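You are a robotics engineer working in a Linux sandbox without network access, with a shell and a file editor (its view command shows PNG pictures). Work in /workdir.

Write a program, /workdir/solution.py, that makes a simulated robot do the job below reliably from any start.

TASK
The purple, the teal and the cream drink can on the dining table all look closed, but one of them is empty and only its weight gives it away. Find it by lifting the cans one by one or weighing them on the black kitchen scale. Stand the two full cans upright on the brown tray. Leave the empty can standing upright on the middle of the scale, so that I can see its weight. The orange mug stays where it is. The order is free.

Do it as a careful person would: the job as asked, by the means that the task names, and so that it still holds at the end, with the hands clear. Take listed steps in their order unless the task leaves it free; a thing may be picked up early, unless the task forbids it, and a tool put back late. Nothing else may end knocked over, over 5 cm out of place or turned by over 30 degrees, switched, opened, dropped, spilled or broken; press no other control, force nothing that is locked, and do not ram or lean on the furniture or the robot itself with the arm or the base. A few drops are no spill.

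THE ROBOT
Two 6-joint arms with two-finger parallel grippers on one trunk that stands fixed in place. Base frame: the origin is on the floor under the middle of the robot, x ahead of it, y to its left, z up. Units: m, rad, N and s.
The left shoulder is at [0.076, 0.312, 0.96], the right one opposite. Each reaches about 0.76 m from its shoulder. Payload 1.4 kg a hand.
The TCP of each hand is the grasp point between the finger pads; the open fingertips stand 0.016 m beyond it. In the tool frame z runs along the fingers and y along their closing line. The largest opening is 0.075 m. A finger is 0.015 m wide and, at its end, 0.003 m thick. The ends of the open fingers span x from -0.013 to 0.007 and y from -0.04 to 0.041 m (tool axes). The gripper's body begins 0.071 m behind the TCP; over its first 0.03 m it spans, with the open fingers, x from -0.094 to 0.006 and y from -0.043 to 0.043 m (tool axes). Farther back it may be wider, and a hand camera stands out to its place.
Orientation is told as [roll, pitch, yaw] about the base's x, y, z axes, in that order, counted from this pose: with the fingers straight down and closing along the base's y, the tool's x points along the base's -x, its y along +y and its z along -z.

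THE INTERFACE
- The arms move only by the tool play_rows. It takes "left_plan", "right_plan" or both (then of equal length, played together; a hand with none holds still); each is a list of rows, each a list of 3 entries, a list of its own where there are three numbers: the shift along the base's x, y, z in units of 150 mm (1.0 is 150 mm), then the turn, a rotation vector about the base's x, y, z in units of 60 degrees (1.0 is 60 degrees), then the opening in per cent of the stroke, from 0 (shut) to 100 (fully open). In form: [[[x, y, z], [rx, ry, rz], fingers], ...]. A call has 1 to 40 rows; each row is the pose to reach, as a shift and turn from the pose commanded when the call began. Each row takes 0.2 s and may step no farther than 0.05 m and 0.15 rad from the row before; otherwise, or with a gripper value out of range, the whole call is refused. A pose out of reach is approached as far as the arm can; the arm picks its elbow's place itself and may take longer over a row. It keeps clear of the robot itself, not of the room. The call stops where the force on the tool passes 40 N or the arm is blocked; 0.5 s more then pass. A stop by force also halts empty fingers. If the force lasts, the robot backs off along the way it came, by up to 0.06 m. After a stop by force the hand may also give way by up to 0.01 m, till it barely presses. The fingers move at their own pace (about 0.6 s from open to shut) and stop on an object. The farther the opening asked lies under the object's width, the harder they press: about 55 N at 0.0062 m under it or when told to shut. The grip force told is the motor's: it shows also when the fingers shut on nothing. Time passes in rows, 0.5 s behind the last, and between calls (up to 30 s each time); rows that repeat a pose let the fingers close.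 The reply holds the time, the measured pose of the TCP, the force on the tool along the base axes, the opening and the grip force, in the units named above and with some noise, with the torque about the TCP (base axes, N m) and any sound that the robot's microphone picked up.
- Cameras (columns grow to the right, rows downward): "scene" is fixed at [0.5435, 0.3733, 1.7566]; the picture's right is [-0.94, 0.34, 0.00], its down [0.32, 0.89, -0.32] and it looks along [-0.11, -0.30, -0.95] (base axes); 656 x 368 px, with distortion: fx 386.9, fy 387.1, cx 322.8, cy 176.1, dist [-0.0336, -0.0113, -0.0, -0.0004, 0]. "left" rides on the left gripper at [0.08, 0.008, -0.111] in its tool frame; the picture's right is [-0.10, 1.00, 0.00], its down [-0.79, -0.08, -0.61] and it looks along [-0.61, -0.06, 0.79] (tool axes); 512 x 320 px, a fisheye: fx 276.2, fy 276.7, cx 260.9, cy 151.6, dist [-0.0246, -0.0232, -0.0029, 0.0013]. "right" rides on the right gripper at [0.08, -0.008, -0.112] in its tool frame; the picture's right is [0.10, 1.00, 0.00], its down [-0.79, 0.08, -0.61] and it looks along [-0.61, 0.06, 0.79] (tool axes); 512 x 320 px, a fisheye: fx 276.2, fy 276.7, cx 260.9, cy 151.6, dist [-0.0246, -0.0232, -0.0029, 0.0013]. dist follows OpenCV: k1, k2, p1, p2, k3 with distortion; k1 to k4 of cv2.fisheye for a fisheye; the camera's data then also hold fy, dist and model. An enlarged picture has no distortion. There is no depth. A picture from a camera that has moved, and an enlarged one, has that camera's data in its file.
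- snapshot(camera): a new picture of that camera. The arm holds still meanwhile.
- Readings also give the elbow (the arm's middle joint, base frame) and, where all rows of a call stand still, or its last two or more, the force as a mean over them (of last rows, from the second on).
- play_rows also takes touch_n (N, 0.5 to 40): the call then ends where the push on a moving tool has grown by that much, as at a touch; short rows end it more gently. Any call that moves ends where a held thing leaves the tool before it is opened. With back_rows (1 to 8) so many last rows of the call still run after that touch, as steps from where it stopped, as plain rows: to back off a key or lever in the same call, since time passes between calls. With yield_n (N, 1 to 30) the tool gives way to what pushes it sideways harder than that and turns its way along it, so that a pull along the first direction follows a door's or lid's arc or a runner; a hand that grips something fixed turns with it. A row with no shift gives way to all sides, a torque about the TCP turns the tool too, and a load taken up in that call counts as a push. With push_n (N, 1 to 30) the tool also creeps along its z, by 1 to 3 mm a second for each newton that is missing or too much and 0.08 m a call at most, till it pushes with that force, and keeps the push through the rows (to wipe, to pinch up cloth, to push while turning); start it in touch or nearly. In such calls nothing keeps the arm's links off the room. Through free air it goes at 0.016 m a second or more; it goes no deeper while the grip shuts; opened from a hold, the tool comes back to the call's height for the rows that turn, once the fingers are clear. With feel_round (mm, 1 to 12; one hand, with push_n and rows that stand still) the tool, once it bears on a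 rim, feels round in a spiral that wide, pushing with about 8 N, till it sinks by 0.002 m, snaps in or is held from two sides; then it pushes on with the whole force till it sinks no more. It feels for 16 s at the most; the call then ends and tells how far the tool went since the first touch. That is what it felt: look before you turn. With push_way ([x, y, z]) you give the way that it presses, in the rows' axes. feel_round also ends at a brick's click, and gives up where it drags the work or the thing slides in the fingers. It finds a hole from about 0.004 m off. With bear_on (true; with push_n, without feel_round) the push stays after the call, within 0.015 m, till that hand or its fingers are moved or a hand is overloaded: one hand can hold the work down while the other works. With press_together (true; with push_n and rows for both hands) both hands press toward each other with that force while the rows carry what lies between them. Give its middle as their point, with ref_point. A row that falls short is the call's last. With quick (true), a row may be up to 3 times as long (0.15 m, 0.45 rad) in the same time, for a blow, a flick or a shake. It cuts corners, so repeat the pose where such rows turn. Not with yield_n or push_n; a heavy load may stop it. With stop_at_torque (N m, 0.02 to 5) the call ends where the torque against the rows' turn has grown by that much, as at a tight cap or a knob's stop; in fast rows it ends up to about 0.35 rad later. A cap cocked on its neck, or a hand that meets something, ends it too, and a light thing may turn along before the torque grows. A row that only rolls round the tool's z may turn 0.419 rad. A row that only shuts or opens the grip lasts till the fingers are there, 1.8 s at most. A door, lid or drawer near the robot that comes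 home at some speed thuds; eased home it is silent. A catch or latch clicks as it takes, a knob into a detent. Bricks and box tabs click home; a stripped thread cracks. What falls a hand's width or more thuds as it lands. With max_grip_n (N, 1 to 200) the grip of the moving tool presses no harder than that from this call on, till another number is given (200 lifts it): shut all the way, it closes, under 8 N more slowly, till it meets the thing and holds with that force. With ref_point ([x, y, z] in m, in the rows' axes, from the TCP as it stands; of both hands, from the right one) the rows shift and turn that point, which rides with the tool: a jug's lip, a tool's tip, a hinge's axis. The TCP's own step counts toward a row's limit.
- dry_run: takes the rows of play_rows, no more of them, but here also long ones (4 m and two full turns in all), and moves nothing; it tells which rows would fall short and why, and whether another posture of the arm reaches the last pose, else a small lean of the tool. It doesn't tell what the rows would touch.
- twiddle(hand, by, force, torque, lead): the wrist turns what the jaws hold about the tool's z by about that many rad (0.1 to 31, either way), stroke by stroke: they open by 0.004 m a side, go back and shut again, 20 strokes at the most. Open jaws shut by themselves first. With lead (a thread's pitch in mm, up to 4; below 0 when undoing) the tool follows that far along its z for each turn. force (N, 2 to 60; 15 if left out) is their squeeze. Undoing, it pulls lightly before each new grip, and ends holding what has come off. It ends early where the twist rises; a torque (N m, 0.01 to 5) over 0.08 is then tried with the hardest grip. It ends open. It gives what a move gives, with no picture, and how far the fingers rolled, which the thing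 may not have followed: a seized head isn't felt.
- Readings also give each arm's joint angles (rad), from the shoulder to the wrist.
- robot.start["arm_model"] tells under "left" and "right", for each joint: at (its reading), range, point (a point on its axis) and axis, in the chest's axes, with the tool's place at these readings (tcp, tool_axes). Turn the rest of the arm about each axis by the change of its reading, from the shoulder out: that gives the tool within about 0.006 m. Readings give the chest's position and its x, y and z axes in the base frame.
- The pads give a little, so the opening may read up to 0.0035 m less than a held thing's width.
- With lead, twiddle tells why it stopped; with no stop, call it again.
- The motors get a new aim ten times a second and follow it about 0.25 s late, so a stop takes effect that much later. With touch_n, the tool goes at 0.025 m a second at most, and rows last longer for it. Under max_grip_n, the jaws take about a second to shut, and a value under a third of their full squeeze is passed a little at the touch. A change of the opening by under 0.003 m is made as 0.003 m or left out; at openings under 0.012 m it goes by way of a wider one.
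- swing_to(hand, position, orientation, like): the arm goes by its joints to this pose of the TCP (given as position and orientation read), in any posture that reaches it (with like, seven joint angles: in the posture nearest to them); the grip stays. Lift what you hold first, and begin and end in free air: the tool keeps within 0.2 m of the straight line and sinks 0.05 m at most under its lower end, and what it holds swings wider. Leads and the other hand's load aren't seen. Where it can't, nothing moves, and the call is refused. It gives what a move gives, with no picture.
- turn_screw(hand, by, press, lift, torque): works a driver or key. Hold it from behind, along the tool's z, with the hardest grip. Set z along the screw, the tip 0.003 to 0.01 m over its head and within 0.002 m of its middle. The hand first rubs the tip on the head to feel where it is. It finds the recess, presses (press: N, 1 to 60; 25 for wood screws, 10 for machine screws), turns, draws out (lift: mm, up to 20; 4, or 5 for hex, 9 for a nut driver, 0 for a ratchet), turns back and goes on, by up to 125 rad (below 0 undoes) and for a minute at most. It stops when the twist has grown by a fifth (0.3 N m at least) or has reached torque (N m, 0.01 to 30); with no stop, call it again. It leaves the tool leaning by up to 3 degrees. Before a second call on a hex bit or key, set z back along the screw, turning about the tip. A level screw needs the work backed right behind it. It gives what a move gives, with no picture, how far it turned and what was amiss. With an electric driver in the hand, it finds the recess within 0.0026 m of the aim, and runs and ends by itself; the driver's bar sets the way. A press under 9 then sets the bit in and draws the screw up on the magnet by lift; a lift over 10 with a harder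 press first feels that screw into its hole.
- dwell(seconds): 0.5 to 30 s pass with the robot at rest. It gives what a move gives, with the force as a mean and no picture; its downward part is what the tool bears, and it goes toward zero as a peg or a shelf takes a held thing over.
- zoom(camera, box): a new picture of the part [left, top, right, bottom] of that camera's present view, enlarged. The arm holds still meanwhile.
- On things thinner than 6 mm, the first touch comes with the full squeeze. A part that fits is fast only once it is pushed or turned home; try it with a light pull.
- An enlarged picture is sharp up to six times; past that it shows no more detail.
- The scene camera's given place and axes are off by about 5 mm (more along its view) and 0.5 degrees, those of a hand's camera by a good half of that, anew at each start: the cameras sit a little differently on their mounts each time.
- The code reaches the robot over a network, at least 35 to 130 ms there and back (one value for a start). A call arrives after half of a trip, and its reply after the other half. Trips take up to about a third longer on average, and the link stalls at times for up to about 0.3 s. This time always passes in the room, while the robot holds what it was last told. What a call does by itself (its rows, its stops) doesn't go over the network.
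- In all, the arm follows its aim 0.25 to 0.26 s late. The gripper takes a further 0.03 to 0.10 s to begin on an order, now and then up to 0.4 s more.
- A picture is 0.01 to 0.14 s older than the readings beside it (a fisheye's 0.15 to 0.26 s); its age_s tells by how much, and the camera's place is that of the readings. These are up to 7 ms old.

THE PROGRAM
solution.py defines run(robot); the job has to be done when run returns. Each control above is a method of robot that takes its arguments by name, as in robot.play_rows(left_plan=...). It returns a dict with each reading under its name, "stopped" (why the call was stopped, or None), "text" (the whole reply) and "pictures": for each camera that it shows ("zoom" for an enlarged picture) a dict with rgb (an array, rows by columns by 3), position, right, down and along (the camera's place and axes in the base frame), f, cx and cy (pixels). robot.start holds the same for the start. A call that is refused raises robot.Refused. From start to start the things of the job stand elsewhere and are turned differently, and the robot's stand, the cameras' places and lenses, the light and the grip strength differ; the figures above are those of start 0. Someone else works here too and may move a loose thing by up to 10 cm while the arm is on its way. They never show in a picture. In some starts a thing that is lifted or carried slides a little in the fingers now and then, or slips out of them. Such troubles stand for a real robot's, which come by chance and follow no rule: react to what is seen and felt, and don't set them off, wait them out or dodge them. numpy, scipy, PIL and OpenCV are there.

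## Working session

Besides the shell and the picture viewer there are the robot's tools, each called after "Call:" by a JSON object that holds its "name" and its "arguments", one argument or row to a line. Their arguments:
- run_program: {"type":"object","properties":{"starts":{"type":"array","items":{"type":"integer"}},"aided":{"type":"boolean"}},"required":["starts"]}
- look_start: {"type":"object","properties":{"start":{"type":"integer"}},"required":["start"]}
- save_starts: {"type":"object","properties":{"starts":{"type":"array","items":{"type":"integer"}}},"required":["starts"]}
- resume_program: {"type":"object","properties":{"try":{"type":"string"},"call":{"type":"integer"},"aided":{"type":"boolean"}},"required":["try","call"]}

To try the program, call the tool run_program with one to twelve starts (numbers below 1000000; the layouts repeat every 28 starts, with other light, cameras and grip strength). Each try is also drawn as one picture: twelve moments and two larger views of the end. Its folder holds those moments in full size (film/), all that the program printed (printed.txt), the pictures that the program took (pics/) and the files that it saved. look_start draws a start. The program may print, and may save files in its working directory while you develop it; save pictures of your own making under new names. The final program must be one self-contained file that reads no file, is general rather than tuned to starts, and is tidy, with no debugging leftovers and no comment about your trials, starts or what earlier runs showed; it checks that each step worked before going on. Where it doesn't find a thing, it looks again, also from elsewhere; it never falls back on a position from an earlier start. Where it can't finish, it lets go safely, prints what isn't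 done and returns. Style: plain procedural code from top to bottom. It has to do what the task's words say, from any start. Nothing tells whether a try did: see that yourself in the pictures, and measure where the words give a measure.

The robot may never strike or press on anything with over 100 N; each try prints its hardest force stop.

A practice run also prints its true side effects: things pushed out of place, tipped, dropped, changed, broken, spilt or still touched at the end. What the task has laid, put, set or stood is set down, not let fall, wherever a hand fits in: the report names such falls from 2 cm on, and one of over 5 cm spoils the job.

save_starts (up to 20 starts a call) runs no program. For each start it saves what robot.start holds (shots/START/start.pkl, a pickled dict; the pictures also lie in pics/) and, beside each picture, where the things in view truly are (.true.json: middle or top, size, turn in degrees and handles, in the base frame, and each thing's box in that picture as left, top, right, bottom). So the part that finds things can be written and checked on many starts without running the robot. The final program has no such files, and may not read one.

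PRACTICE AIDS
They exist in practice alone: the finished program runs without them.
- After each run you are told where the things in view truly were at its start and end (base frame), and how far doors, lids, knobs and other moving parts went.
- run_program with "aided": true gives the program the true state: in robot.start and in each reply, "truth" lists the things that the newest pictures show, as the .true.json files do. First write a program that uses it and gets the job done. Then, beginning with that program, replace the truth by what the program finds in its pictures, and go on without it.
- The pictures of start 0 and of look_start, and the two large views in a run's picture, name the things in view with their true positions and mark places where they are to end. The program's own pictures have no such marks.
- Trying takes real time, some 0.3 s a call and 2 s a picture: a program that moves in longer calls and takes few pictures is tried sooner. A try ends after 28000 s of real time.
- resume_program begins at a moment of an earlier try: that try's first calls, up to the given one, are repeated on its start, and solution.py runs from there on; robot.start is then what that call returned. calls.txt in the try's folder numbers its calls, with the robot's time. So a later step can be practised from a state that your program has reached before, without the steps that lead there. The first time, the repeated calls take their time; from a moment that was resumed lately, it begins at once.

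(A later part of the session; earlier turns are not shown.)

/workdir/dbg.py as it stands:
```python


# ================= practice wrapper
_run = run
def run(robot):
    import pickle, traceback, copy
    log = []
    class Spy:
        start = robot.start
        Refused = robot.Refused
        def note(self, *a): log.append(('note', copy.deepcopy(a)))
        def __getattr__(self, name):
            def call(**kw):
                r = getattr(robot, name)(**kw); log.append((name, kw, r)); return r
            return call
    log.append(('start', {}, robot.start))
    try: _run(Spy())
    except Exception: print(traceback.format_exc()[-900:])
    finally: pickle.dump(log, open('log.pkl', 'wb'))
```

```bash
cd /workdir && sed -n 330,760p main.py
```

```text
def as_scale(camera, guess):
    """The scale, its first axis toward the display, if a close picture shows display and button there; else None."""
    box = snap_box(camera, edges_of(camera['rgb']), guess)
    frame = box_outline(0 * UP, 0., DISPLAY_HALF, corner=.002, step=.001)
    panel = np.vstack([frame, ring_outline(np.array([0, BUTTON_BESIDE, 0]), BUTTON_R, len(frame))])
    fits = []
    for yaw in (box.yaw, box.yaw + np.pi):
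        view, places = top_view(camera, box.centre + DISPLAY_AT * level(yaw), (.022, .072), .0007, yaw)
        fit = match(cv2.GaussianBlur(directions(edges_of(view)), (0, 0), 1.), panel, .0007)
        fit *= apart(places, places.mean((0, 1))) < .009
        fits.append((fit.max(), yaw, places.reshape(-1, 3)[fit.argmax()] - DISPLAY_AT * level(yaw)))
    best, yaw, centre = max(fits, key=lambda item: item[0])
    return Record(centre=centre, yaw=yaw, half=box.half) if best > .33 else None


def changed_places(camera, earlier):
    """Places just above the table where two scene pictures differ over about a can's area, most marked first."""
    change = np.minimum(cv2.absdiff(camera['rgb'], earlier['rgb']).max(-1) / np.float32(50), 1)
    view, places = top_view(dict(camera, rgb=change), WORK_MIDDLE + CAN_R * UP, WORK_HALF, .004)
    view = cv2.GaussianBlur(view, (0, 0), 6)
    peaks = (view == cv2.dilate(view, np.ones((9, 9)))) & (view > .3)
    return places[peaks][np.argsort(-view[peaks])[:5]]


def search_lying_can(camera, place):
    """The lying can that fits a close picture best near that place: support, middle, axis. It may rest on a rim."""
    edges, eye = edges_of(camera['rgb']), camera['position']

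    def pose(values):
        axis = np.cos(values[3]) * level(values[2]) + np.sin(values[3]) * UP
        return place + np.r_[values[:2], .04 * abs(axis[2])], axis

    def curve(values):
        return trace(camera, lying_outline(*pose(values), eye))

    field = cv2.GaussianBlur(directions(edges), (0, 0), 1.2)
    shifts = np.array(list(itertools.product(*2 * [np.arange(-.042, .043, .003)], [0])))
    pixel_shifts = project(camera, place + shifts) - project(camera, place)
    fits = []
    for angles in itertools.product(np.radians(np.arange(0, 180, 5)), (-.25, 0, .25)):
        pixels, normals = curve(np.r_[0, 0, angles])
        fit = (sample(field, pixels + pixel_shifts[:, None]) * doubled(normals)).sum((1, 2))
        fits.append((fit.max(), np.r_[shifts[fit.argmax(), :2], angles]))
    start = max(fits, key=lambda item: item[0])[1]
    centre, axis = pose(start + snap_to_edges(edges, lambda change: curve(start + change), np.zeros(4),
                                              np.array([.004, .004, .06, .1]), (4, 3, 2)))
    return support(camera, edges, lying_outline(centre, axis, eye)), centre, axis


def align_view(camera, edges, pivot, outline_from):
    """The motion of a hand camera about the pivot under which an outline fits its picture, and how well."""
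    outline = outline_from(camera['position'])
    middle = outline[:, :3].mean(0)
    view = (middle - camera['position']) / np.linalg.norm(middle - camera['position'])
    side = np.cross(view, UP) / np.linalg.norm(view[:2])
    field = cv2.GaussianBlur(directions(edges), (0, 0), .8)
    shifts = np.array(list(itertools.product(np.arange(-56., 57, 2), repeat=2)))
    guesses, results = [], []
    for nearer, roll, dip in itertools.product(np.arange(-.024, .025, .008), (-.07, 0, .07), (-.06, 0, .06)):
        guess = displaced(camera, np.r_[nearer * view, roll * view + dip * side], middle)
        pixels, normals = trace(guess, outline)
        fit = (sample(field, pixels + shifts[:, None]) * doubled(normals)).sum((1, 2))
        guesses.append((fit.max(), guess, shifts[fit.argmax()]))
    for _, guess, shift in sorted(guesses, key=lambda item: -item[0])[:6]:
        axes, eye = camera_axes(guess)[:, :2], guess['position']
        swung = [project(displaced(guess, np.r_[0, 0, 0, 1e-3 * axis], eye), middle) for axis in axes.T]
        angles = np.linalg.solve((swung - project(guess, middle)).T / 1e-3, shift)
        rotation = turn_between(turn(axes @ angles) @ camera_axes(guess), camera_axes(camera))
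        motion = np.r_[eye - pivot - turn(rotation) @ (camera['position'] - pivot), rotation]
        results.append(refine_view(camera, edges, pivot, outline_from, motion, (5, 4, 3, 2, 2)))
    return max(results, key=lambda item: item[1])


def refine_view(camera, edges, pivot, outline_from, motion, reaches):
    """The same, starting from a motion that is nearly right."""
    def seen(motion):
        moved = displaced(camera, motion, pivot)
        return moved, outline_from(moved['position'])

    motion = snap_to_edges(edges, lambda motion: trace(*seen(motion)), motion, np.repeat([.015, .07], 3), reaches)
    moved, outline = seen(motion)
    return motion, support(moved, edges, outline)


# ---------------------------------------------------------------- the arms

def arm_base(hand):
    return np.array([.06, .3 * SIDE[hand], .96])


def bearing_of(hand, points):
    offset = points - arm_base(hand)
    return np.arctan2(offset[..., 1], offset[..., 0])


def posture(hand, position, axes):
    """For hand poses: how small joint turns move the hand, and how far (m) the arm is from its limits."""
    wrist, fingers = position + axes @ WRIST, axes[..., 2]
    bearing = bearing_of(hand, wrist)
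    out, side = level(bearing), level(bearing + np.pi / 2)
    pitch = np.arctan2((fingers * out).sum(-1), -fingers[..., 2])
    link = np.sin(pitch)[..., None] * out - np.cos(pitch)[..., None] * UP
    shoulder, knuckle = arm_base(hand) + .02 * out, wrist - WRIST_LINK * link
    ahead, above = ((knuckle - shoulder) * out).sum(-1), (knuckle - shoulder)[..., 2]
    span = np.hypot(ahead, above)
    opening = np.arccos(np.clip((UPPER_ARM ** 2 + span ** 2 - FOREARM ** 2) / (2 * UPPER_ARM * span), -1, 1))
    lean = np.arctan2(ahead, above) - opening
    elbow = shoulder + UPPER_ARM * (np.sin(lean)[..., None] * out + np.cos(lean)[..., None] * UP)
    rise = np.arctan2((knuckle - elbow)[..., 2], ((knuckle - elbow) * out).sum(-1))
    bend = np.pi / 2 - pitch + rise - FOREARM_BEND
    leeway = np.min([UPPER_ARM + FOREARM - span, span - .10, .2 * (1.536 - np.abs(bend)), .2 * (lean + 1.3),
                     .2 * (.9 - np.abs((fingers * side).sum(-1))), apart(wrist, arm_base(hand)) - .10], 0)
    joints = [(arm_base(hand), UP + 0 * out), (shoulder, side), (elbow, side), (knuckle, side),
              (wrist, np.cross(side, link)), (wrist, fingers)]
    effects = [np.concatenate([np.cross(axis, position - point), axis], -1) for point, axis in joints]
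    return np.stack(effects, -1), leeway


def read_pose(reading, hand):
    axes = Rotation.from_euler('xyz', reading[hand + '_orientation']).as_matrix() @ hand_axes(0, 0)
    return np.array(reading[hand + '_position']), axes


def error_map(job, hand, position, axes):
    """How joint offsets and a shift of the base displace the hand from the pose that the motors read."""
    effect = posture(hand, position, axes)[0]
    effect[..., :3, :] -= posture(hand, *read_pose(job.robot.start, hand))[0][:3]
    return np.concatenate([effect, np.broadcast_to(np.eye(6, 3), effect.shape[:-1] + (3,))], -1)


def misplacement(job, hand, position, axes):
    return error_map(job, hand, position, axes) @ job.arms[hand].errors


def calibrate(arm):
    """Estimate the arm's errors from all that its camera has measured so far."""
    effects = np.vstack([effect / LOOK_NOISE[:, None] * ERROR_SPREAD for effect, _ in arm.looks])
    measured = np.concatenate([motion / LOOK_NOISE for _, motion in arm.looks])
    arm.errors = ERROR_SPREAD * np.linalg.solve(effects.T @ effects + np.eye(len(ERROR_SPREAD)), effects.T @ measured)


def true_pose(job, hand):
    position, axes = read_pose(job.reading, hand)
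    error = misplacement(job, hand, position, axes)
    return position + error[:3], turn(error[3:]) @ axes


def play(job, hand, steps, **options):
    """Play rows of shift and turn (m, rad). A stop is a setback."""
    arm = job.arms[hand]
    rows = [[list(step[:3] / .15), list(step[3:] / (np.pi / 3)), arm.opening] for step in steps]
    job.reading = job.robot.play_rows(**{hand + '_plan': rows}, **options)
    stop = job.reading['stopped'] or ''
    if arm.grip and has_lost_can(job, hand):
        arm.grip.can.foot = at_height(true_pose(job, hand)[0], TABLE)
        arm.grip, arm.load = None, 0.
        raise RuntimeError('the can slipped out of the fingers')
    if stop:
        raise RuntimeError(f'the {hand} arm {stop}')


def lead(arm, effects, steps, load):
    """What to add to each step so that the soft, sticking joints really make it, while the load changes."""
    changes = np.diff(steps, axis=0, prepend=steps[:1])
    lags = []
    for effect, change, weight in zip(effects, changes, np.linspace(arm.load, load, len(steps))):
        arm.heading = np.clip(arm.heading + np.linalg.pinv(effect) @ change / .003, -1, 1)
        lags.append(effect @ (STICTION * arm.heading + effect[2] * weight / STIFFNESS))
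    arm.load = load
    return np.array(lags) - lags[0]


def move(job, hand, poses, pace=.03, load=None, **options):
    """Take the hand through the given true poses, by so much a row. With load, that is what it bears at the end."""
    arm = job.arms[hand]
    origin, origin_axes = read_pose(job.reading, hand)
    steps = [np.zeros(6)]
    for position, axes in poses:
        error = misplacement(job, hand, position, axes)
        error = misplacement(job, hand, position - error[:3], turn(-error[3:]) @ axes)
        goal = np.r_[position - error[:3] - origin, turn_between(turn(-error[3:]) @ axes, origin_axes)]
        change = goal - steps[-1]
        count = int(max(np.linalg.norm(change[:3]) / pace, np.linalg.norm(change[3:]) / .1)) + 1
        steps += list(np.linspace(steps[-1], goal, (count if load is None else max(count, 5)) + 1)[1:])
    steps = np.array(steps[:41])
    effects = posture(hand, origin + steps[:, :3], turn(steps[:, 3:]) @ origin_axes)[0]
    play(job, hand, (steps + lead(arm, effects, steps, arm.load if load is None else load))[1:], **options)


def settle(job, hand, position, axes, pace=.02):
    """Move to a pose, and make up for what is left undone."""
    for _ in range(3):
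        move(job, hand, [(position, axes)], pace)
        job.note('carried', hand, true_pose(job, hand)[0] - position)
        if np.linalg.norm(true_pose(job, hand)[0] - position) < .004:
            break


def creep(job, hand, position, axes):
    """Move slowly near the cans, and stop at a push that the joints' friction can't account for."""
    effect = posture(hand, position, axes)[0]
    friction = np.linalg.norm(np.abs(np.linalg.pinv(effect.T)[:3]) @ (STICTION * STIFFNESS))
    move(job, hand, [(position, axes)], .005, touch_n=float(np.clip(2.2 * friction, 15, 40)))


def set_fingers(job, hand, opening, squeeze=FIRM_GRIP):
    job.arms[hand].opening, job.arms[hand].squeeze = opening, squeeze
    play(job, hand, [np.zeros(6)] * 4, max_grip_n=squeeze)


def is_gripping(job, hand):
    width, force = job.reading[hand + '_grip_width'], job.reading[hand + '_gripper_force']
    return width > 1.4 * LID_R and force > job.arms[hand].squeeze / 4


def has_lost_can(job, hand):
    """Fingers that go slack at a can's width may still have it between them, so those are read a second time."""
    if 'left the tool' in (job.reading['stopped'] or ''):
        return True
    if not is_gripping(job, hand) and job.reading[hand + '_grip_width'] > 1.9 * CAN_R:
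        job.reading = job.robot.dwell(seconds=1.5)
    return not is_gripping(job, hand)


def drawn_in(hand, bearing):
    return at_height(arm_base(hand) + .29 * level(bearing), TABLE + .28), hand_axes(bearing, .35)


def swing(job, hand, bearing):
    """Draw the empty hand in, high over the table, and swing it to that bearing."""
    job.arms[hand].parked = False
    start = bearing_of(hand, true_pose(job, hand)[0])
    move(job, hand, [drawn_in(hand, start)])
    move(job, hand, [drawn_in(hand, b) for b in np.linspace(start, bearing, int(abs(bearing - start) / .28) + 2)[1:]])


def park(job, hand):
    """Put the arm out to its side, where it hides nothing from the scene camera."""
    if not job.arms[hand].parked:
        swing(job, hand, .95 * SIDE[hand])
        job.arms[hand].parked = True


# ---------------------------------------------------------------- looking

def zoom_on(job, centre, half, pixel):
    """An enlarged scene picture of a box-shaped piece of the room, with pixels of about that size (m)."""
    scene = job.robot.start['pictures']['scene']
    pixels = project(scene, centre + np.array(list(itertools.product((-1, 1), repeat=3))) * half)
    size = np.array(scene['rgb'].shape[1::-1])
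    low = np.clip(pixels.min(0), 0, size - 40)
    high = np.clip(pixels.max(0), low + 40, size)
    camera = job.robot.zoom(camera='scene', box=[int(v) for v in (*low, *high)])['pictures']['zoom']
    gain = min(1., np.linalg.norm(centre - camera['position']) / camera['f'] / pixel)
    return dict(camera, rgb=cv2.resize(camera['rgb'], None, fx=gain, fy=gain, interpolation=cv2.INTER_AREA),
                f=camera['f'] * gain, cx=(camera['cx'] + .5) * gain - .5, cy=(camera['cy'] + .5) * gain - .5)


def floor_at(job, point):
    if job.tray and inset(job.tray, point) > 0:
        return TABLE + TRAY_FLOOR
    return TABLE + SCALE_TOP if job.scale and inset(job.scale, point) > 0 else TABLE


def on_floor(job, camera, foot):
    """Slide a can that was seen at a guessed height along its line of sight, onto what it stands on."""
    sight = foot + CAN_H * UP - camera['position']
    return foot + sight * (floor_at(job, foot) - foot[2]) / sight[2]


def find_box(job, camera, is_close, old, half, height, confirm):
    """The scale or the tray, if the picture shows it for the first time or at a new place; else None."""
    patch = (at_height(WORK_MIDDLE, height), WORK_HALF) if old is None else (old.centre, (.11, .11))
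    stays = 0 if old is None else support(camera, edges_of(camera['rgb']), rim_outline(old))
    for guess in search_boxes(camera, *patch, half):
        job.note('box', guess, stays)
        if guess.score < stays + .15 or (old and apart(guess.centre, old.centre) < .01):
            break
        box = confirm(camera if is_close else zoom_on(job, guess.centre, [.13, .13, 0], .0008), guess)
        job.note('confirm', box)
        if box:
            return box
    return None


def find_scale_and_tray(job, camera, is_close=False):
    """Note where the picture shows the scale and the tray. Tells whether one was found at a new place."""
    scale = find_box(job, camera, is_close, job.scale, SCALE_HALF, TABLE + SCALE_TOP, as_scale)
    tray = find_box(job, camera, is_close, job.tray, TRAY_HALF, TABLE + TRAY_RIM, as_tray)
    job.scale, job.tray = scale or job.scale, tray or job.tray
    return bool(scale or tray)


def check_can(job, foot):
    """The foot of a can that stands about there, from a close scene picture; None if there is none."""
    camera = zoom_on(job, foot + CAN_H / 2 * UP, [.07, .07, .06], .0013)
    for score, found in search_cans(camera, foot, (.025, .025))[:1]:
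        score = (score + support(camera, edges_of(camera['rgb']), top_outline(found))) / 2
        job.note('can', 0, score, foot)
        if score > .6 and not is_mug(camera, found):
            return found
    return None


def likely_cans(job, camera, least):
    found = search_cans(camera, WORK_MIDDLE, WORK_HALF)[:6]
    return [on_floor(job, camera, foot) for score, foot in found if score > least]


def add_cans(job, feet, guesses, sure=False):
    """Add further standing cans to the list of feet: those guesses that are sure or that a closer look bears out."""
    for guess in guesses:
        if len(feet) < len(job.cans) and all(apart(guess, other) > 1.6 * CAN_R for other in feet):
            foot = check_can(job, at_height(guess, floor_at(job, guess)))
            if foot is not None or sure:
                feet.append(guess if foot is None else foot)


def hand_picture(job, hand):
    """A picture from the hand, with the camera put where it is believed to be truly."""
    camera = job.robot.snapshot(camera=hand)['pictures'][hand]
    position, axes = read_pose(job.reading, hand)
    return displaced(camera, misplacement(job, hand, position, axes), position)


def overlook(job, hand, bearing, feet):
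    """A picture of the table from the raised hand, lined up with the things already found."""
    swing(job, hand, bearing)
    move(job, hand, [(drawn_in(hand, bearing)[0], hand_axes(bearing, 0))])
    camera, pivot = hand_picture(job, hand), true_pose(job, hand)[0]
    park(job, hand)
    boxes = [box for box in (job.tray, job.scale) if box]
    if feet or boxes:
        motion, _ = align_view(camera, edges_of(camera['rgb']), pivot, outline_of(feet, boxes))
        camera = displaced(camera, motion, pivot)
    return camera


def views(job, feet):
    """The whole scene picture. Then, for looking again, closer ones of parts of it, and some from the hands."""
    yield job.robot.snapshot(camera='scene')['pictures']['scene'], False
    for signs in itertools.product((-1, 1), repeat=2):
        yield zoom_on(job, WORK_MIDDLE + np.r_[.4 * WORK_HALF * signs, .06], np.r_[.6 * WORK_HALF, .06], .0013), False
    for inward, hand in itertools.product((.3, 0), SIDE):
        yield overlook(job, hand, bearing_of(hand, WORK_MIDDLE) - inward * SIDE[hand], feet), True


def survey(job):
    """With the arms parked, find the scale, the tray and the standing cans. Gives the feet of these."""
    feet = []
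    for k, (camera, from_hand) in enumerate(views(job, feet)):
        if k == 0:
            scene = camera
        if k == 0 or not (job.tray and job.scale):
            find_scale_and_tray(job, camera, from_hand)
        add_cans(job, feet, [can.foot for can in job.cans if k == 0 and can.foot is not None])
        add_cans(job, feet, likely_cans(job, camera, .65 if from_hand else .35), sure=from_hand)
        if job.tray and job.scale and len(feet) == len(job.cans):
            job.all_standing = scene
            break
    if not (job.tray and job.scale):
        raise RuntimeError('the scale and the tray were not both found')
    job.table_points += feet
    for box, signs in itertools.product((job.tray, job.scale), itertools.product((-1, 1), repeat=2)):
        job.table_points.append(box.centre + (box.half - .03) * signs @ box_axes(box))
    return feet


def tell_cans_apart(job, feet):
    """Give each can the foot that lies nearest to where it last stood."""
    if job.cans[0].foot is None:
        feet.sort(key=lambda foot: -foot[1])
    else:
        known = np.array([can.foot for can in job.cans])
        feet = min(itertools.permutations(feet), key=lambda order: np.sqrt(apart(order, known)).sum())
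    for can, foot in zip(job.cans, feet):
        can.doubted = can.doubted and apart(foot, can.foot) < .01
        can.foot = foot


def find_fallen_can(job, feet):
    """Where the scene has changed: a lying can, its middle, and the way of its top, away from where it stood."""
    missing = [can for can in job.cans if can.foot is not None and all(apart(can.foot, foot) > .02 for foot in feet)]
    scene = job.robot.snapshot(camera='scene')['pictures']['scene']
    for place in changed_places(scene, job.all_standing) if missing else ():
        score, centre, axis = search_lying_can(zoom_on(job, place, [.12, .12, 0], .0012), place)
        job.note('lying', score, place, centre, axis)
        if score > .62 and all(apart(centre, foot) > 1.8 * CAN_R for foot in feet):
            can = min(missing, key=lambda can: apart(can.foot, centre))
            axis *= np.sign((centre - at_height(can.foot, centre[2])) @ axis)
            can.foot = at_height(centre - CAN_H / 2 * axis, TABLE)
            return can, centre, axis
    raise RuntimeError(f'only {len(feet)} of the cans were found')


def glance(job, carried):
    """While a can is carried: whether the scale, the tray or another can is seen to have been moved."""
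    camera = job.robot.snapshot(camera='scene')['pictures']['scene']
    changed = find_scale_and_tray(job, camera)
    edges = edges_of(camera['rgb'])
    for can in job.cans:
        if can is not carried and support(camera, edges, can_outline(can.foot, camera['position'])) < .4:
            feet = other_feet(job, can)
            add_cans(job, feet, likely_cans(job, camera, .55))
            if len(feet) == len(job.cans) and .01 < apart(feet[-1], can.foot) < .12:
                can.foot, changed = feet[-1], True
    return changed


def sight_can(job, hand, can):
    """Measure a standing can with the hand camera, which also calibrates the arm. Gives the can's foot."""
    arm = job.arms[hand]
    camera = hand_picture(job, hand)
    edges, pivot = edges_of(camera['rgb']), true_pose(job, hand)[0]
    motion, score = align_view(camera, edges, pivot, outline_of([can.foot], []))
    job.note('sight', hand, score, motion)
    unsure = score < .65 or np.linalg.norm(motion[:3]) > .015
    if score < .5 or (unsure and not can.doubted and check_can(job, can.foot) is None):
        can.doubted = True
        raise RuntimeError('the can is not where it was seen')
    everything = outline_of([other.foot for other in job.cans], [job.tray, job.scale])
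    motion, _ = refine_view(camera, edges, pivot, everything, motion, (12, 10, 8, 6, 5, 4, 3, 2))
    close, score = refine_view(camera, edges, pivot, outline_of([can.foot], []), motion, (3, 2, 2))
    grip = can.foot + GRIP_HEIGHT * UP
    in_hand = true_pose(job, hand)[1].T @ turn(-close[3:]) @ (grip - pivot - close[:3])
    effect = error_map(job, hand, *read_pose(job.reading, hand))
    arm.looks.append((effect, effect @ arm.errors + motion))
    calibrate(arm)
    position, axes = true_pose(job, hand)
    job.note('sighted', hand, score, motion, close, position + axes @ in_hand - grip, arm.errors)
    return position + axes @ in_hand - GRIP_HEIGHT * UP
```

```bash
cd /workdir && sed -n 760,1265p main.py
```

```text
    return position + axes @ in_hand - GRIP_HEIGHT * UP


def sight_fallen_can(job, hand, centre, axis):
    """Measure the middle and the axis of a lying can with the hand camera."""
    camera, pivot = hand_picture(job, hand), true_pose(job, hand)[0]
    motion, score = align_view(camera, edges_of(camera['rgb']), pivot, lambda eye: lying_outline(centre, axis, eye))
    job.note('sight', hand, score, motion)
    if score < .5:
        raise RuntimeError('the fallen can is not where it was seen')
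    return pivot + turn(-motion[3:]) @ (centre - pivot - motion[:3]), turn(-motion[3:]) @ axis


def label_views(job, hand, grip, slides):
    """The contrast on the near side of the held can, unrolled, if it has slid down by each of these lengths."""
    camera = hand_picture(job, hand)
    position, axes = true_pose(job, hand)
    foot, up = position + axes @ grip.foot, axes @ grip.up
    side = np.cross(up, camera['position'] - foot)
    side /= np.linalg.norm(side)
    angle, height = np.linspace(-.8, .8, 45)[:, None], np.arange(.02, CAN_H, .001)[:, None, None]
    radius = CAN_R - .42 * np.maximum(height - BODY_H, 0)
    surface = foot + height * up + radius * (np.cos(angle) * np.cross(side, up) + np.sin(angle) * side)
    pixels = project(camera, surface - np.reshape(slides, (-1, 1, 1, 1)) * up)
    shade = sample(cv2.GaussianBlur(np.sqrt(camera['rgb'].max(-1), dtype=np.float32), (0, 0), 1.2), pixels)
    shade[~in_view(camera, pixels)] = np.nan
    views = np.nan_to_num(np.tanh(2 * np.stack(np.gradient(shade, axis=(1, 2)), -1))).reshape(len(slides), -1)
    return views / np.maximum(np.linalg.norm(views, axis=1, keepdims=True), 1e-6)


def follow_slide(job, hand, grip):
    """Measure how far the can has slid in the fingers since the last look, and allow for it."""
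    slides = np.arange(-.003, .028, .001)
    views = label_views(job, hand, grip, slides)
    likeness = views @ grip.label
    job.note('slide', slides[likeness.argmax()], likeness.max())
    if likeness.max() < .18:
        return 0.
    grip.foot = grip.foot - slides[likeness.argmax()] * grip.up
    grip.label = views[likeness.argmax()]
    return slides[likeness.argmax()]


def read_display(job):
    """How many digits the scale shows before its unit, or None if that can't be made out."""
    scale = job.scale
    centre = scale.centre + DISPLAY_AT * level(scale.yaw)
    camera = zoom_on(job, centre, [.045, .045, 0], .0004)
    view, places = top_view(camera, centre, DISPLAY_HALF + .01, .0005, scale.yaw)
    frame = box_outline(0 * UP, 0., DISPLAY_HALF, corner=.002, step=.0005)
    fit = match(cv2.GaussianBlur(directions(edges_of(view)), (0, 0), 1.5), frame, .0005)
    view, _ = top_view(camera, places.reshape(-1, 3)[fit.argmax()], DISPLAY_HALF - .0015, .0003, scale.yaw)
    grey = cv2.GaussianBlur(cv2.cvtColor(view, cv2.COLOR_RGB2GRAY), (0, 0), 1.).astype(np.float32)
    ink = cv2.morphologyEx(grey, cv2.MORPH_BLACKHAT, np.ones((15, 15)))
    _, _, blots, _ = cv2.connectedComponentsWithStats(np.uint8(ink > .5 * np.percentile(ink, 97)))
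    glyphs = (blots[1:, cv2.CC_STAT_WIDTH] > .007 / .0003).sum()
    job.note('reading', view, ink, fit.max(), glyphs)
    return glyphs - 1 if fit.max() > .4 and 2 <= glyphs <= 4 else None


# ---------------------------------------------------------------- planning

def can_gap(points, feet):
    """The least distance from points to the cans with those feet."""
    gaps = [np.full(points.shape[:-1], 1.)]
    for foot in feet:
        beside, above = apart(points, foot) - CAN_R, points[..., 2] - foot[2] - CAN_H
        gaps.append(np.hypot(np.maximum(beside, 0), np.maximum(above, 0)) + np.minimum(np.maximum(beside, above), 0))
    return np.min(gaps, 0)


def other_feet(job, can):
    return [other.foot for other in job.cans if other is not can]


def leeway(job, hand, position, axes, others):
    """For hand poses: the least of the arm's room to its limits and the hand's to cans, table and trunk."""
    position = position + 0 * axes[..., 0]
    axes = axes + 0 * position[..., None]
    error = misplacement(job, hand, position, axes)
    reach = posture(hand, position - error[..., :3], axes - np.cross(error[..., 3:, None], axes, axis=-2))[1]
    balls = position[..., None, :] + HAND_BALLS[:, :3] @ np.swapaxes(axes, -1, -2)
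    floor = TABLE + TRAY_RIM * (np.maximum(inset(job.tray, balls), inset(job.scale, balls)) > -.03)
    trunk = np.maximum(balls[..., 0] - TRUNK_FRONT, balls[..., 2] - TRUNK_TOP)
    room = np.min([can_gap(balls, others), balls[..., 2] - floor, trunk], 0) - HAND_BALLS[:, 3]
    return np.minimum(reach, room.min(-1)) - .004


def way_in(grip, axes):
    """The hand's places on its way to a grip: high above, two for looking, and the grip itself."""
    fingers = axes[..., 2]
    far = grip - .09 * fingers + .015 * UP
    high = far + np.maximum(CLEAR_HEIGHT - far[..., 2:], 0) * UP
    return [high, far, grip - .055 * fingers, grip + 0 * fingers]


def rate_grips(job, hand, feet, others):
    """For cans at those feet and for each tilt: the merit of the best grip, and its yaw."""
    grips = np.asarray(feet)[:, None, None] + GRIP_HEIGHT * UP
    yaws = bearing_of(hand, grips) + SWERVES + 0 * TILTS[:, None]
    axes = hand_axes(yaws, TILTS[:, None])
    places = way_in(grips, axes) + [grips + .04 * UP]
    room = np.min([leeway(job, hand, place, axes, others) for place in places], 0)
    merit = np.minimum(room, AMPLE_LEEWAY) - .003 * SWERVES ** 2 - .004 * (TILTS[:, None] - .75) ** 2
    return merit.max(-1), np.take_along_axis(yaws, merit.argmax(-1)[..., None], -1)[..., 0]


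def tray_spots(job, others):
    """Places on the tray and the room around them. A first can leaves room on its near side for a second."""
    offsets = np.array(list(itertools.product(np.arange(-.075, .0751, .005), (-.02, -.01, 0, .01, .02))))
    spots = at_height(job.tray.centre, TABLE + TRAY_FLOOR) + offsets @ box_axes(job.tray)
    room = np.minimum(inset(job.tray, spots) - TRAY_WALL, can_gap(spots, others)) - CAN_R
    if not any(inset(job.tray, foot) > 0 for foot in others):
        pairs = np.minimum(apart(spots[:, None], spots) - 2 * CAN_R, room)
        room = np.minimum(room, np.where(spots[:, :1] > spots[:, 0], pairs, -1).max(1))
    return spots[room > .002], room[room > .002]


def scale_middle(job):
    return job.scale.centre + PAN_AT * level(job.scale.yaw)


def scale_spots(job, others):
    """The middle of the scale, as long as no other can stands on it."""
    count = int(all(inset(job.scale, foot) < 0 for foot in others))
    return np.tile(scale_middle(job), (count, 1)), np.full(count, AMPLE_LEEWAY)


def over_table(job, points):
    """How far the points lie within the part of the table top that things were seen to stand on."""
    sides = ConvexHull(np.array(job.table_points)[:, :2]).equations
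    return -(points[..., :2] @ sides[:, :2].T + sides[:, 2]).max(-1)


def table_spots(job, others):
    spots = np.array(list(itertools.product(np.arange(.3, .6, .02), np.arange(-.3, .3, .02), [TABLE])))
    room = np.min([can_gap(spots, others), -inset(job.tray, spots), -inset(job.scale, spots)], 0) - CAN_R
    room = np.minimum(room, over_table(job, spots) + .02)
    return spots[room > .012], room[room > .012]


def weakest(a, b):
    """The lesser of two merits, with the other one to settle a tie."""
    return np.minimum(a, b) + .05 * np.minimum(np.maximum(a, b), AMPLE_LEEWAY)


def plan_to_spots(job, can, spots, room, hands, tilt):
    """The best way to stand the can on one of the spots. A tilt is given when the can is already held."""
    others = other_feet(job, can)
    plans = [Record(merit=-1)]
    for hand in hands if len(spots) else ():
        here, yaws = rate_grips(job, hand, [can.foot], others)
        if tilt is not None:
            here = np.where(TILTS == tilt, AMPLE_LEEWAY, -1)
        there, end_yaws = rate_grips(job, hand, spots, others)
        merit = weakest(here, weakest(there, room[:, None]))
        k, j = np.unravel_index(merit.argmax(), merit.shape)
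        plans.append(Record(can=can, hand=hand, tilt=TILTS[j], yaw=yaws[0, j], spot=spots[k], end_yaw=end_yaws[k, j],
                            merit=merit[k, j]))
    return max(plans, key=lambda plan: plan.merit)


def plan_move(job, can, hands=tuple(SIDE), tilt=None):
    """The best move for a can: to its goal, else to a place on the table from which it can go on later."""
    others = other_feet(job, can)
    spots, room = (tray_spots if goal_of(job, can) == 'tray' else scale_spots)(job, others)
    plan = plan_to_spots(job, can, spots, room, hands, tilt)
    if plan.merit > LEAST_LEEWAY:
        return plan
    halts, halt_room = table_spots(job, others)
    must_leave = tilt is not None or floor_at(job, can.foot) > TABLE
    onward = np.full(len(halts), 0. if must_leave else -1.)
    for hand in SIDE if len(spots) and len(halts) else ():
        there = np.minimum(rate_grips(job, hand, spots, others)[0], room[:, None]).max(0)
        onward = np.maximum(onward, np.minimum(rate_grips(job, hand, halts, others)[0], there).max(1))
    detour = plan_to_spots(job, can, halts, np.minimum(halt_room, onward) - .01 * apart(halts, can.foot), hands, tilt)
    if plan.merit > max(detour.merit - LEAST_LEEWAY, 0) or (detour.merit < 0 and not must_leave):
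        return plan
    return detour


def plan_route(job, hand, start, end, tilt, others):
    """A way for the held can, as rows of x, y and yaw, low over flat ground and round the other cans."""
    middle = (start + end) / 2
    bends = middle + list(itertools.product(np.arange(-.2, .21, .025), np.arange(-.2, .21, .025), (0, -.4, .4)))
    share = np.linspace(0, 1, 9)[:, None, None]
    routes = np.concatenate([start + share * (bends - start), bends + share[1:] * (end - bends)]).swapaxes(0, 1)
    feet = routes * [1, 1, 0] + CARRY_HEIGHT * UP
    room = np.minimum(leeway(job, hand, feet + GRIP_HEIGHT * UP, hand_axes(routes[..., 2], tilt), others),
                      can_gap(feet, others) - CAN_R)
    room = np.minimum(room, over_table(job, feet) + AMPLE_LEEWAY)[:, 1:-1]
    over_rim = np.minimum(np.abs(inset(job.tray, feet)), np.abs(inset(job.scale, feet)))[:, 1:] < CAN_R
    length = (np.linalg.norm(np.diff(routes, axis=1) * [1, 1, .1], axis=-1) * (1 + 2 * over_rim)).sum(1)
    merit = np.minimum(room.min(1), .04) + .3 * np.minimum(room, .05).mean(1) - .04 * length
    return routes[merit.argmax()], room[merit.argmax()].min()


def plan_standing_up(job, grip, axis, others):
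    """The best way to lift a lying can at that point and stand it nearby. A turn of the hand ends its swing."""
    spots, room = (np.concatenate(parts) for parts in zip(table_spots(job, others), tray_spots(job, others)))
    share = np.linspace(0, 1, 5)[:, None]
    way = at_height(grip, HANG_HEIGHT) + share[..., None] * (spots - grip) * [1, 1, 0]
    room = np.minimum(room, can_gap(way - GRIP_HEIGHT * UP, others)[1:].min(0) - CAN_R)
    plans = [Record(merit=-1)]
    for hand, facing, tilt in itertools.product(SIDE, (1, -1), np.radians(np.arange(-10, 46, 5))):
        yaw = np.arctan2(*(facing * axis)[1::-1])
        swerve = np.cos(yaw - bearing_of(hand, grip))
        if swerve > -.1 and len(spots):
            axes, end_tilt = hand_axes(yaw, tilt), tilt + facing * max(HANG_ANGLE, .07 - facing * tilt)
            here = min(leeway(job, hand, place, axes, others) for place in way_in(grip + TRAY_RIM * UP, axes))
            there = leeway(job, hand, way, hand_axes(yaw, tilt + share * (end_tilt - tilt)), others).min(0)
            merit = weakest(here, weakest(there, room)) - .03 * apart(spots, grip) + .003 * (swerve - 1 - tilt ** 2)
            plans.append(Record(hand=hand, yaw=yaw, tilt=tilt, end_tilt=end_tilt, spot=spots[merit.argmax()],
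                                merit=merit.max()))
    return max(plans, key=lambda plan: plan.merit)


# ---------------------------------------------------------------- handling

def approach(job, plan, grip):
    """Bring the open hand to where its camera gets a first look at the place of the grip."""
    axes = hand_axes(plan.yaw, plan.tilt)
    high, far, _, _ = way_in(grip, axes)
    swing(job, plan.hand, bearing_of(plan.hand, high))
    move(job, plan.hand, [(high, axes)])
    creep(job, plan.hand, far, axes)


def close_on(job, hand, grip, axes, squeeze):
    """Bring the fingers round the can at that point, and close them on it gently."""
    for back in (.035, 0):
        creep(job, hand, grip - back * axes[:, 2], axes)
    job.note('at grip', hand, true_pose(job, hand)[0] - grip)
    set_fingers(job, hand, 0, SOFT_TOUCH)
    set_fingers(job, hand, HOLD_OPENING, squeeze)
    if not is_gripping(job, hand):
        raise RuntimeError('the fingers shut on nothing')


def note_grip(job, hand, foot, **details):
    """Note that the hand now holds an upright can with its foot there, and how the can looks from the hand."""
    position, axes = true_pose(job, hand)
    grip = job.arms[hand].grip = Record(foot=axes.T @ (foot - position), up=axes.T @ UP, **details)
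    grip.label = label_views(job, hand, grip, [0])[0]
    return grip


def take_up(job, plan):
    """Come up to the can under the hand camera's eye, and lift it. Only a full can bears a firm grip."""
    hand, can = plan.hand, plan.can
    approach(job, plan, can.foot + GRIP_HEIGHT * UP)
    foot = sight_can(job, hand, can)
    first, plan = plan, plan_move(job, can, [hand])
    job.note('replan', plan.merit, getattr(plan, 'tilt', 0), getattr(plan, 'yaw', 0))
    if plan.merit < 0:
        raise RuntimeError(f'the {hand} arm has too little room for this can')
    if abs(plan.tilt - first.tilt) > .1 or abs(plan.yaw - first.yaw) > .2:
        withdraw(job, hand)
        approach(job, plan, can.foot + GRIP_HEIGHT * UP)
        foot = sight_can(job, hand, can)
    axes = hand_axes(plan.yaw, plan.tilt)
    settle(job, hand, way_in(foot + GRIP_HEIGHT * UP, axes)[2], axes)
    foot = sight_can(job, hand, can)
    close_on(job, hand, foot + GRIP_HEIGHT * UP, axes, LIGHT_GRIP)
    grip = note_grip(job, hand, foot, can=can, origin=foot, yaw=plan.yaw, tilt=plan.tilt)
    weight = heft(job, hand, axes)
    if follow_slide(job, hand, grip) > .012:
        set_down(job, hand, foot, axes)
        raise RuntimeError('the can slid in the fingers as it was lifted')
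    can.felt.append(weight)
    if heaviness(can) > .5:
        set_fingers(job, hand, HOLD_OPENING, FIRM_GRIP)


def heft(job, hand, axes):
    """Lift the can and feel its weight (N), by how far the soft joints give under it."""
    arm, start = job.arms[hand], true_pose(job, hand)[0]
    for height, load in ((.022, HEAVY), (.036, None)):
        move(job, hand, [(start + height * UP, axes)], .006, load)
        position, reached = true_pose(job, hand)
        effect = posture(hand, *read_pose(job.reading, hand))[0]
        short = np.linalg.solve(effect, np.r_[start + height * UP - position, turn_between(axes, reached)])
        give = effect[2] / STIFFNESS / STICTION
        arm.load += short / STICTION @ give / (give @ give)
        job.note('heft', hand, job.reading, position - start, arm.load)
    weight, arm.load = arm.load, np.clip(arm.load, 0, 4.5)
    return weight


def carry(job, hand, spot, yaw):
    """Carry the can to above the spot, so low and slowly that it lands upright if it slips."""
    grip = job.arms[hand].grip
    position, axes = true_pose(job, hand)
    start = np.r_[(position + axes @ grip.foot)[:2], np.arctan2(-axes[0, 1], axes[1, 1])]
    route, room = plan_route(job, hand, start, np.r_[spot[:2], yaw], grip.tilt, other_feet(job, grip.can))
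    job.note('route', route, room)
    height = CARRY_HEIGHT if room > .003 else TABLE + CAN_H + .07
    for k, stretch in enumerate(np.split(route, [1, 5, 9, 13])):
        if k > 0:
            follow_slide(job, hand, grip)
        frames = hand_axes(stretch[:, 2], grip.tilt)
        places = [at_height(place, height) for place in stretch] - frames @ grip.foot
        move(job, hand, list(zip(places, frames)), .006)
        grip.can.foot = at_height(stretch[-1], TABLE)
        job.note('carried', hand, true_pose(job, hand)[0] + true_pose(job, hand)[1] @ grip.foot - at_height(stretch[-1], height))


def touch_down(job, hand, spot, axes):
    """Lower the can in small steps till it sinks no more, and hand its weight over. Tells whether it stands."""
    arm = job.arms[hand]
    follow_slide(job, hand, arm.grip)
    place = spot - axes @ arm.grip.foot + OVERSHOOT * np.cross(UP, axes[:, 1])
    move(job, hand, [(place + .022 * UP, axes)], .01)
    settle(job, hand, place + .012 * UP, axes, .004)
    heights = [true_pose(job, hand)[0][2]]
    while len(heights) < 5 or heights[-5] - heights[-1] > .004:
        if heights[-1] < place[2] - .025:
            return False
        move(job, hand, [(at_height(place, heights[-1] - .005), axes)], .003)
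        heights.append(true_pose(job, hand)[0][2])
    job.note('touch', hand, (np.array(heights) - place[2]) * 1e3, true_pose(job, hand)[0] - place)
    softness = (posture(hand, place, axes)[0][2] ** 2 / STIFFNESS).sum()
    arm.load -= 4 * .005 / softness
    move(job, hand, [true_pose(job, hand)], load=0)
    arm.grip.can.foot = spot
    return True


def set_down(job, hand, spot, axes):
    """Stand the can on the spot or, if nothing bears it there, back where it came from. Only then let go."""
    grip = job.arms[hand].grip
    if not touch_down(job, hand, spot, axes):
        carry(job, hand, grip.origin, grip.yaw)
        if not touch_down(job, hand, grip.origin, hand_axes(grip.yaw, grip.tilt)):
            raise RuntimeError('nothing was felt under the can')
    job.arms[hand].grip = None
    set_fingers(job, hand, 100)
    withdraw(job, hand)


def withdraw(job, hand):
    """Rise clear of the cans with the open hand, drawing back as far as leaves the most room."""
    position, axes = true_pose(job, hand)
    back = np.cross(UP, axes[:, 1]) * np.array([.04, .02, .06, 0, .08, .1])[:, None]
    ends = at_height(position, max(CLEAR_HEIGHT, position[2])) + back
    others = [can.foot for can in job.cans if apart(can.foot, position) > CAN_R]
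    room = leeway(job, hand, np.linspace(position, ends, 7)[1:], axes, others).min(0)
    end = ends[np.minimum(room, LEAST_LEEWAY).argmax()]
    move(job, hand, [(position + .4 * (end - position), axes)], .005)
    move(job, hand, [(end, axes)], .015)


def get_off(job, hand):
    """With the can lost: loosen the fingers, rise straight up off it, and only then open them wide."""
    set_fingers(job, hand, min(100, 100 * (job.reading[hand + '_grip_width'] + .01) / STROKE))
    position, axes = true_pose(job, hand)
    move(job, hand, [(at_height(position, max(position[2] + .01, CLEAR_HEIGHT - .04)), axes)], .01)
    set_fingers(job, hand, 100)


def deliver(job, hand):
    """Stand the held can where it belongs, or else on the table, planning anew if something is moved meanwhile."""
    grip = job.arms[hand].grip
    glance(job, grip.can)
    for _ in range(3):
        plan = plan_move(job, grip.can, [hand], grip.tilt)
        job.note('spot', plan.spot, plan.merit, grip.can.felt)
        carry(job, hand, plan.spot, plan.end_yaw)
        if not glance(job, grip.can):
            break
    set_down(job, hand, plan.spot, hand_axes(plan.end_yaw, grip.tilt))


def stand_up(job, feet):
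    """Lift a fallen can lightly by its top end, so that its weight swings it upright, and stand it down."""
    can, centre, axis = find_fallen_can(job, feet)
    plan = plan_standing_up(job, centre + (GRIP_HEIGHT - CAN_H / 2) * axis, axis, feet)
    job.note('standup', plan, centre, axis)
    if plan.merit < -.005 or heaviness(can) < 0:
        raise RuntimeError('the fallen can cannot be stood up')
    hand, axes = plan.hand, hand_axes(plan.yaw, plan.tilt)
    approach(job, plan, centre + (GRIP_HEIGHT - CAN_H / 2) * axis)
    centre, axis = sight_fallen_can(job, hand, centre, axis)
    grip = centre + (GRIP_HEIGHT - CAN_H / 2) * axis
    close_on(job, hand, grip, axes, PIVOT_GRIP)
    move(job, hand, [(at_height(grip, HANG_HEIGHT), axes)], .004, load=2 * HEAVY)
    axes = hand_axes(plan.yaw, plan.end_tilt)
    move(job, hand, [(at_height(plan.spot, HANG_HEIGHT), axes)], .006)
    foot = true_pose(job, hand)[0] - GRIP_HEIGHT * UP
    note_grip(job, hand, foot, can=can, origin=plan.spot, yaw=plan.yaw, tilt=plan.end_tilt)
    set_down(job, hand, plan.spot, axes)


def clear_hand(job, hand):
    """Put down what the hand still holds, get it out from among the things, and park it."""
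    if job.arms[hand].grip:
        deliver(job, hand)
    if job.arms[hand].opening < 100:
        get_off(job, hand)
    if true_pose(job, hand)[0][2] < CLEAR_HEIGHT - .03:
        withdraw(job, hand)
    park(job, hand)


def let_go_safely(job, hand):
    """The last resort: stand a held can down right where it is."""
    if job.arms[hand].grip:
        position, axes = true_pose(job, hand)
        foot = position + axes @ job.arms[hand].grip.foot
        set_down(job, hand, at_height(foot, floor_at(job, foot)), axes)
    clear_hand(job, hand)


# ---------------------------------------------------------------- the job

def heaviness(can):
    """Above 0 for a can that seems full, below 0 for one that seems empty, 0 for one not yet weighed."""
    felt = np.mean(can.felt) - HEAVY if can.felt else 0
    return felt + (3 * np.mean([1 if digits > 2 else -1 for digits in can.shown]) if can.shown else 0)


def goal_of(job, can):
    """'scale' for the can that is most likely the empty one, else 'tray'."""
    weighed = any(other.felt for other in job.cans)
    return 'scale' if weighed and can is min(job.cans, key=heaviness) else 'tray'


def in_place(job, can):
    if goal_of(job, can) == 'tray':
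        return inset(job.tray, can.foot) > CAN_R + .003
    return apart(can.foot, scale_middle(job)) < .015


def next_move(job):
    """The first move with enough room. A can on the tray is shifted if it leaves too little for the second."""
    plans = [plan_move(job, can) for can in job.undone]
    ranks = [min(plan.merit, LEAST_LEEWAY) - .001 * k for k, plan in enumerate(plans)]
    on_tray = [can for can in job.cans if goal_of(job, can) == 'tray' and in_place(job, can)]
    if len(on_tray) == 1:
        plans.append(plan_move(job, on_tray[0]))
        ranks.append(min(plans[-1].merit, 1.5 * LEAST_LEEWAY) - .008)
    job.note('plans', [(p.hand, str(p.spot[2]), p.tilt, p.yaw, p.merit) for p in plans if p.merit > -1])
    plan = plans[np.argmax(ranks)]
    if plan.merit < 0:
        raise RuntimeError('no arm has room for the next move')
    return plan


def work_round(job):
    """Look the table over, read the scale, and move one can on unless all are in place."""
    for hand in SIDE:
        clear_hand(job, hand)
    feet = survey(job)
    if len(feet) < len(job.cans):
        stand_up(job, feet)
        return
    tell_cans_apart(job, feet)
    on_scale = [can for can in job.cans if inset(job.scale, can.foot) > 0]
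    if len(on_scale) == 1 and inset(job.scale, on_scale[0].foot) > CAN_R:
        digits = read_display(job)
        if digits:
            on_scale[0].shown.append(digits)
    job.undone = [can for can in job.cans if not in_place(job, can)]
    if job.undone:
        plan = next_move(job)
        take_up(job, plan)
        deliver(job, plan.hand)


def give_up(job):
    for hand in SIDE:
        try:
            let_go_safely(job, hand)
        except (RuntimeError, job.robot.Refused) as setback:
            print('Setback:', setback)
    goals = [goal_of(job, can) for can in job.undone]
    if not any(can.felt for can in job.cans):
        print('Not done: no can has been weighed or put in its place.')
        return
    if 'scale' in goals:
        print('Not done: the empty can was not seen standing on the middle of the scale.')
    if 'tray' in goals:
        print(f"Not done: {goals.count('tray')} of the full cans not seen standing on the tray.")


def run(robot):
    cans = [Record(foot=None, felt=[], shown=[], doubted=False) for _ in range(3)]
    arms = {hand: Record(opening=100, squeeze=0, grip=None, load=0., heading=0, parked=False,
                         looks=[], errors=0 * ERROR_SPREAD) for hand in SIDE}
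    job = Record(robot=robot, reading=robot.start, arms=arms, cans=cans, undone=cans, tray=None, scale=None,
                 table_points=[], all_standing=robot.start['pictures']['scene'], note=getattr(robot, 'note'))
    setbacks = 0
    for _ in range(MOST_ROUNDS):
        try:
            work_round(job)
            setbacks = 0
        except (RuntimeError, robot.Refused) as setback:
            print('Setback:', str(setback)[:100])
            job.note('setback', str(setback))
            setbacks += 1
        if not job.undone:
            print('Done: the full cans stand on the tray and the empty one on the scale.')
            return
        if setbacks == MOST_SETBACKS:
            break
    give_up(job)
```

```bash
cd /workdir && cat dbg_rim.py && cat ed.py && cat lg.py && ls runs | tail -12 && for s in 240 241 242 243 244 245 246 247 248 249; do echo "== $s"; cat runs/037_start$s/printed.txt | head -20; done
```

```text
# ================= practice wrapper: lets one full can go over the tray's rim
_run = run
def run(robot):
    import pickle, traceback, copy
    log = []; rng = np.random.default_rng(int(abs(robot.start['left_position'][0]) * 1e5))
    st = Record(last=robot.start, done=False, depth=rng.uniform(-.025, .028), tray=None, ups=0)
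    class Spy:
        start = robot.start
        Refused = robot.Refused
        def note(self, *a):
            log.append(('note', copy.deepcopy(a)))
            if a[0] == 'standup': st.ups += 1
            if a[0] == 'plans' and st.done or st.ups > 2: raise SystemExit
        def __getattr__(self, name):
            def call(**kw):
                drop = False
                for t in st.last.get('truth', []):
                    if 'tray' in t['name']: st.tray = Record(centre=np.array(t['centre']), yaw=np.radians(t['yaw']), half=TRAY_HALF)
                h = 'left' if 'left_plan' in kw else 'right'
                if name == 'play_rows' and not st.done and kw[h + '_plan'][0][2] == HOLD_OPENING and st.last[h + '_gripper_force'] > 17:
                    rows = kw[h + '_plan']; p = np.array(st.last[h + '_position'])
                    c = min([np.array(t['centre']) for t in st.last['truth'] if t['name'].endswith(' can')], key=lambda c: apart(c, p))
                    ins = inset(st.tray, c + .15 * np.array([r[0] for r in rows]))
                    if ins.max() > st.depth:
                        k = int((ins > st.depth).argmax())
                        rows = rows[:k + 4] + [rows[-1]] * max(0, k + 4 - len(rows))
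                        kw = {h + '_plan': [[r[0], r[1], r[2] if i < k else 92] for i, r in enumerate(rows[:40])]}; drop = st.done = True
                r = getattr(robot, name)(**kw)
                if drop: r = dict(r, stopped='the held thing left the tool'); print('dropped at depth %.3f' % st.depth)
                log.append((name, kw, r))
                if 'left_position' in r and 'truth' in r: st.last = r
                return r
            return call
    log.append(('start', {}, robot.start))
    try: _run(Spy())
    except SystemExit: pass
    except Exception: print(traceback.format_exc()[-900:])
    finally: pickle.dump(log, open('log.pkl', 'wb'))
import re
def load(): return open('/workdir/main.py').read()
def sub(s,a,b,n=1):
    assert s.count(a)>=1,('missing',a[:60]); assert n!=1 or s.count(a)==1,('many',a[:60]); return s.replace(a,b)
def fn(s,name,new):
    m=re.search(r'^def %s\(.*?(?=^\S|\Z)'%name,s,re.S|re.M); assert m,name
    return s[:m.start()]+(new.strip('\n')+'\n\n\n' if new.strip() else '')+s[m.end():]
def save(s):
    s=s.rstrip('\n')+'\n'; open('/workdir/main.py','w').write(s); open('/workdir/solution.py','w').write(s+open('/workdir/dbg.py').read())
import pickle,sys,glob,numpy as np
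np.set_printoptions(precision=3,suppress=True,linewidth=200)
def load(run,s): return pickle.load(open(f'runs/{int(run):03d}_start{s}/log.pkl','rb'))
def mm(v): return ' '.join('%4.0f'%(1e3*x) for x in v)
def mo(v): return mm(v[:3])+' /'+' '.join('%5.1f'%np.degrees(x) for x in v[3:6])
def show(L,skip=(),only=None):
    n=0
    for e in L:
        if e[0]!='note':
            n+=e[0]!='start'
            if e[0]=='play_rows' and e[2]['stopped'] and 'stop' not in skip and (only is None or 'stop' in only): print(n,'STOP',e[2]['stopped'][:150])
            continue
        k,*a=e[1]
        if k in skip or (only and k not in only): continue
        if k=='boxes': t=' '.join('%.2f %s %.0f'%(b.score,b.centre[:2],np.degrees(b.yaw)) for b in a)
        elif k=='box': t='%.2f %s %.0f stays %.2f'%(a[0].score,a[0].centre[:2],np.degrees(a[0].yaw),a[1])
        elif k=='confirm': t='None' if a[0] is None else '%s %.0f'%(a[0].centre[:2],np.degrees(a[0].yaw))
        elif k=='can': t='%.2f %.2f %s'%tuple(a)
        elif k=='sight': t='%s %.2f %s'%(a[0],a[1],mo(a[2]))
        elif k=='sighted': t='%s %.2f full %s  resid %s'%(a[0],a[1],mo(a[2]),mm(a[4]))
        elif k=='held': t='%s %.2f %s  d %s'%(a[0],a[1],mo(a[2]),mm(a[3]))
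        elif k=='heft': r=a[1];h=a[0]; t='%s W %.2f F%s w %.4f at %s'%(h,a[3],r[h+'_force'],r[h+'_grip_width'],mm(a[2]))
        elif k=='touch': t='%s  %s'%(np.round(a[1],1),mm(a[2]))
        elif k in('at grip','carried','released'): t=mm(a[1])
        elif k=='inhand': continue
        elif k=='route': t='room %.3f'%a[1]
        elif k=='reading': t=str(a[2:])
        elif k=='plans': t=' | '.join('%s %s t%.0f y%.0f m%.0f'%(p[0],p[1],np.degrees(p[2]),np.degrees(p[3]),p[4]*1e3) for p in a[0])
        else: t=' '.join(str(np.round(x,3)) if isinstance(x,(float,list,np.ndarray)) else str(x) for x in a)
        print(n,k,t)
if __name__=='__main__':
    a=sys.argv; show(load(a[1],a[2]),[x[1:] for x in a[3:] if x[0]=='-'],[x for x in a[3:] if x[0]!='-'] or None)
035_start207
036_start207
037_start240
037_start241
037_start242
037_start243
037_start244
037_start245
037_start246
037_start247
037_start248
037_start249
== 240
dropped at depth -0.010
Setback: the can slipped out of the fingers
Setback: nothing was felt under the can
Setback: nothing was felt under the can
Setback: nothing was felt under the can
Setback: nothing was felt under the can
Setback: nothing was felt under the can
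Setback: nothing was felt under the can
Not done: the empty can was not seen standing on the middle of the scale.
Not done: 2 of the full cans not seen standing on the tray.
== 241
dropped at depth 0.023
Setback: the can slipped out of the fingers
== 242
dropped at depth -0.011
Setback: the can slipped out of the fingers
Setback: the left arm stopped in row 15 (left hand): the held thing left the tool; the commanded pose is now 
Setback: only 2 of the cans were found
Setback: only 2 of the cans were found
Setback: only 2 of the cans were found
Setback: only 2 of the cans were found
Not done: the empty can was not seen standing on the middle of the scale.
Not done: 2 of the full cans not seen standing on the tray.
== 243
dropped at depth -0.018
Setback: the can slipped out of the fingers
Setback: nothing was felt under the can
Setback: nothing was felt under the can
Setback: nothing was felt under the can
Setback: nothing was felt under the can
Setback: nothing was felt under the can
Not done: the empty can was not seen standing on the middle of the scale.
Not done: 2 of the full cans not seen standing on the tray.
== 244
Setback: the can slid in the fingers as it was lifted
dropped at depth -0.020
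Setback: the can slipped out of the fingers
== 245
dropped at depth 0.013
Setback: the can slipped out of the fingers
== 246
Setback: the can slipped out of the fingers
Setback: the fallen can cannot be stood up
Setback: the fallen can cannot be stood up
== 247
Setback: the can slipped out of the fingers
dropped at depth -0.017
Setback: the can slipped out of the fingers
== 248
Setback: the can is not where it was seen
dropped at depth 0.002
Setback: the can slipped out of the fingers
== 249
dropped at depth -0.015
Setback: the can slipped out of the fingers
Setback: the right arm stopped in row 20 (right hand): the held thing left the tool; the commanded pose is no
Setback: nothing was felt under the can
Setback: nothing was felt under the can
Setback: nothing was felt under the can
Setback: nothing was felt under the can
Setback: nothing was felt under the can
Not done: the empty can was not seen standing on the middle of the scale.
Not done: 2 of the full cans not seen standing on the tray.
```

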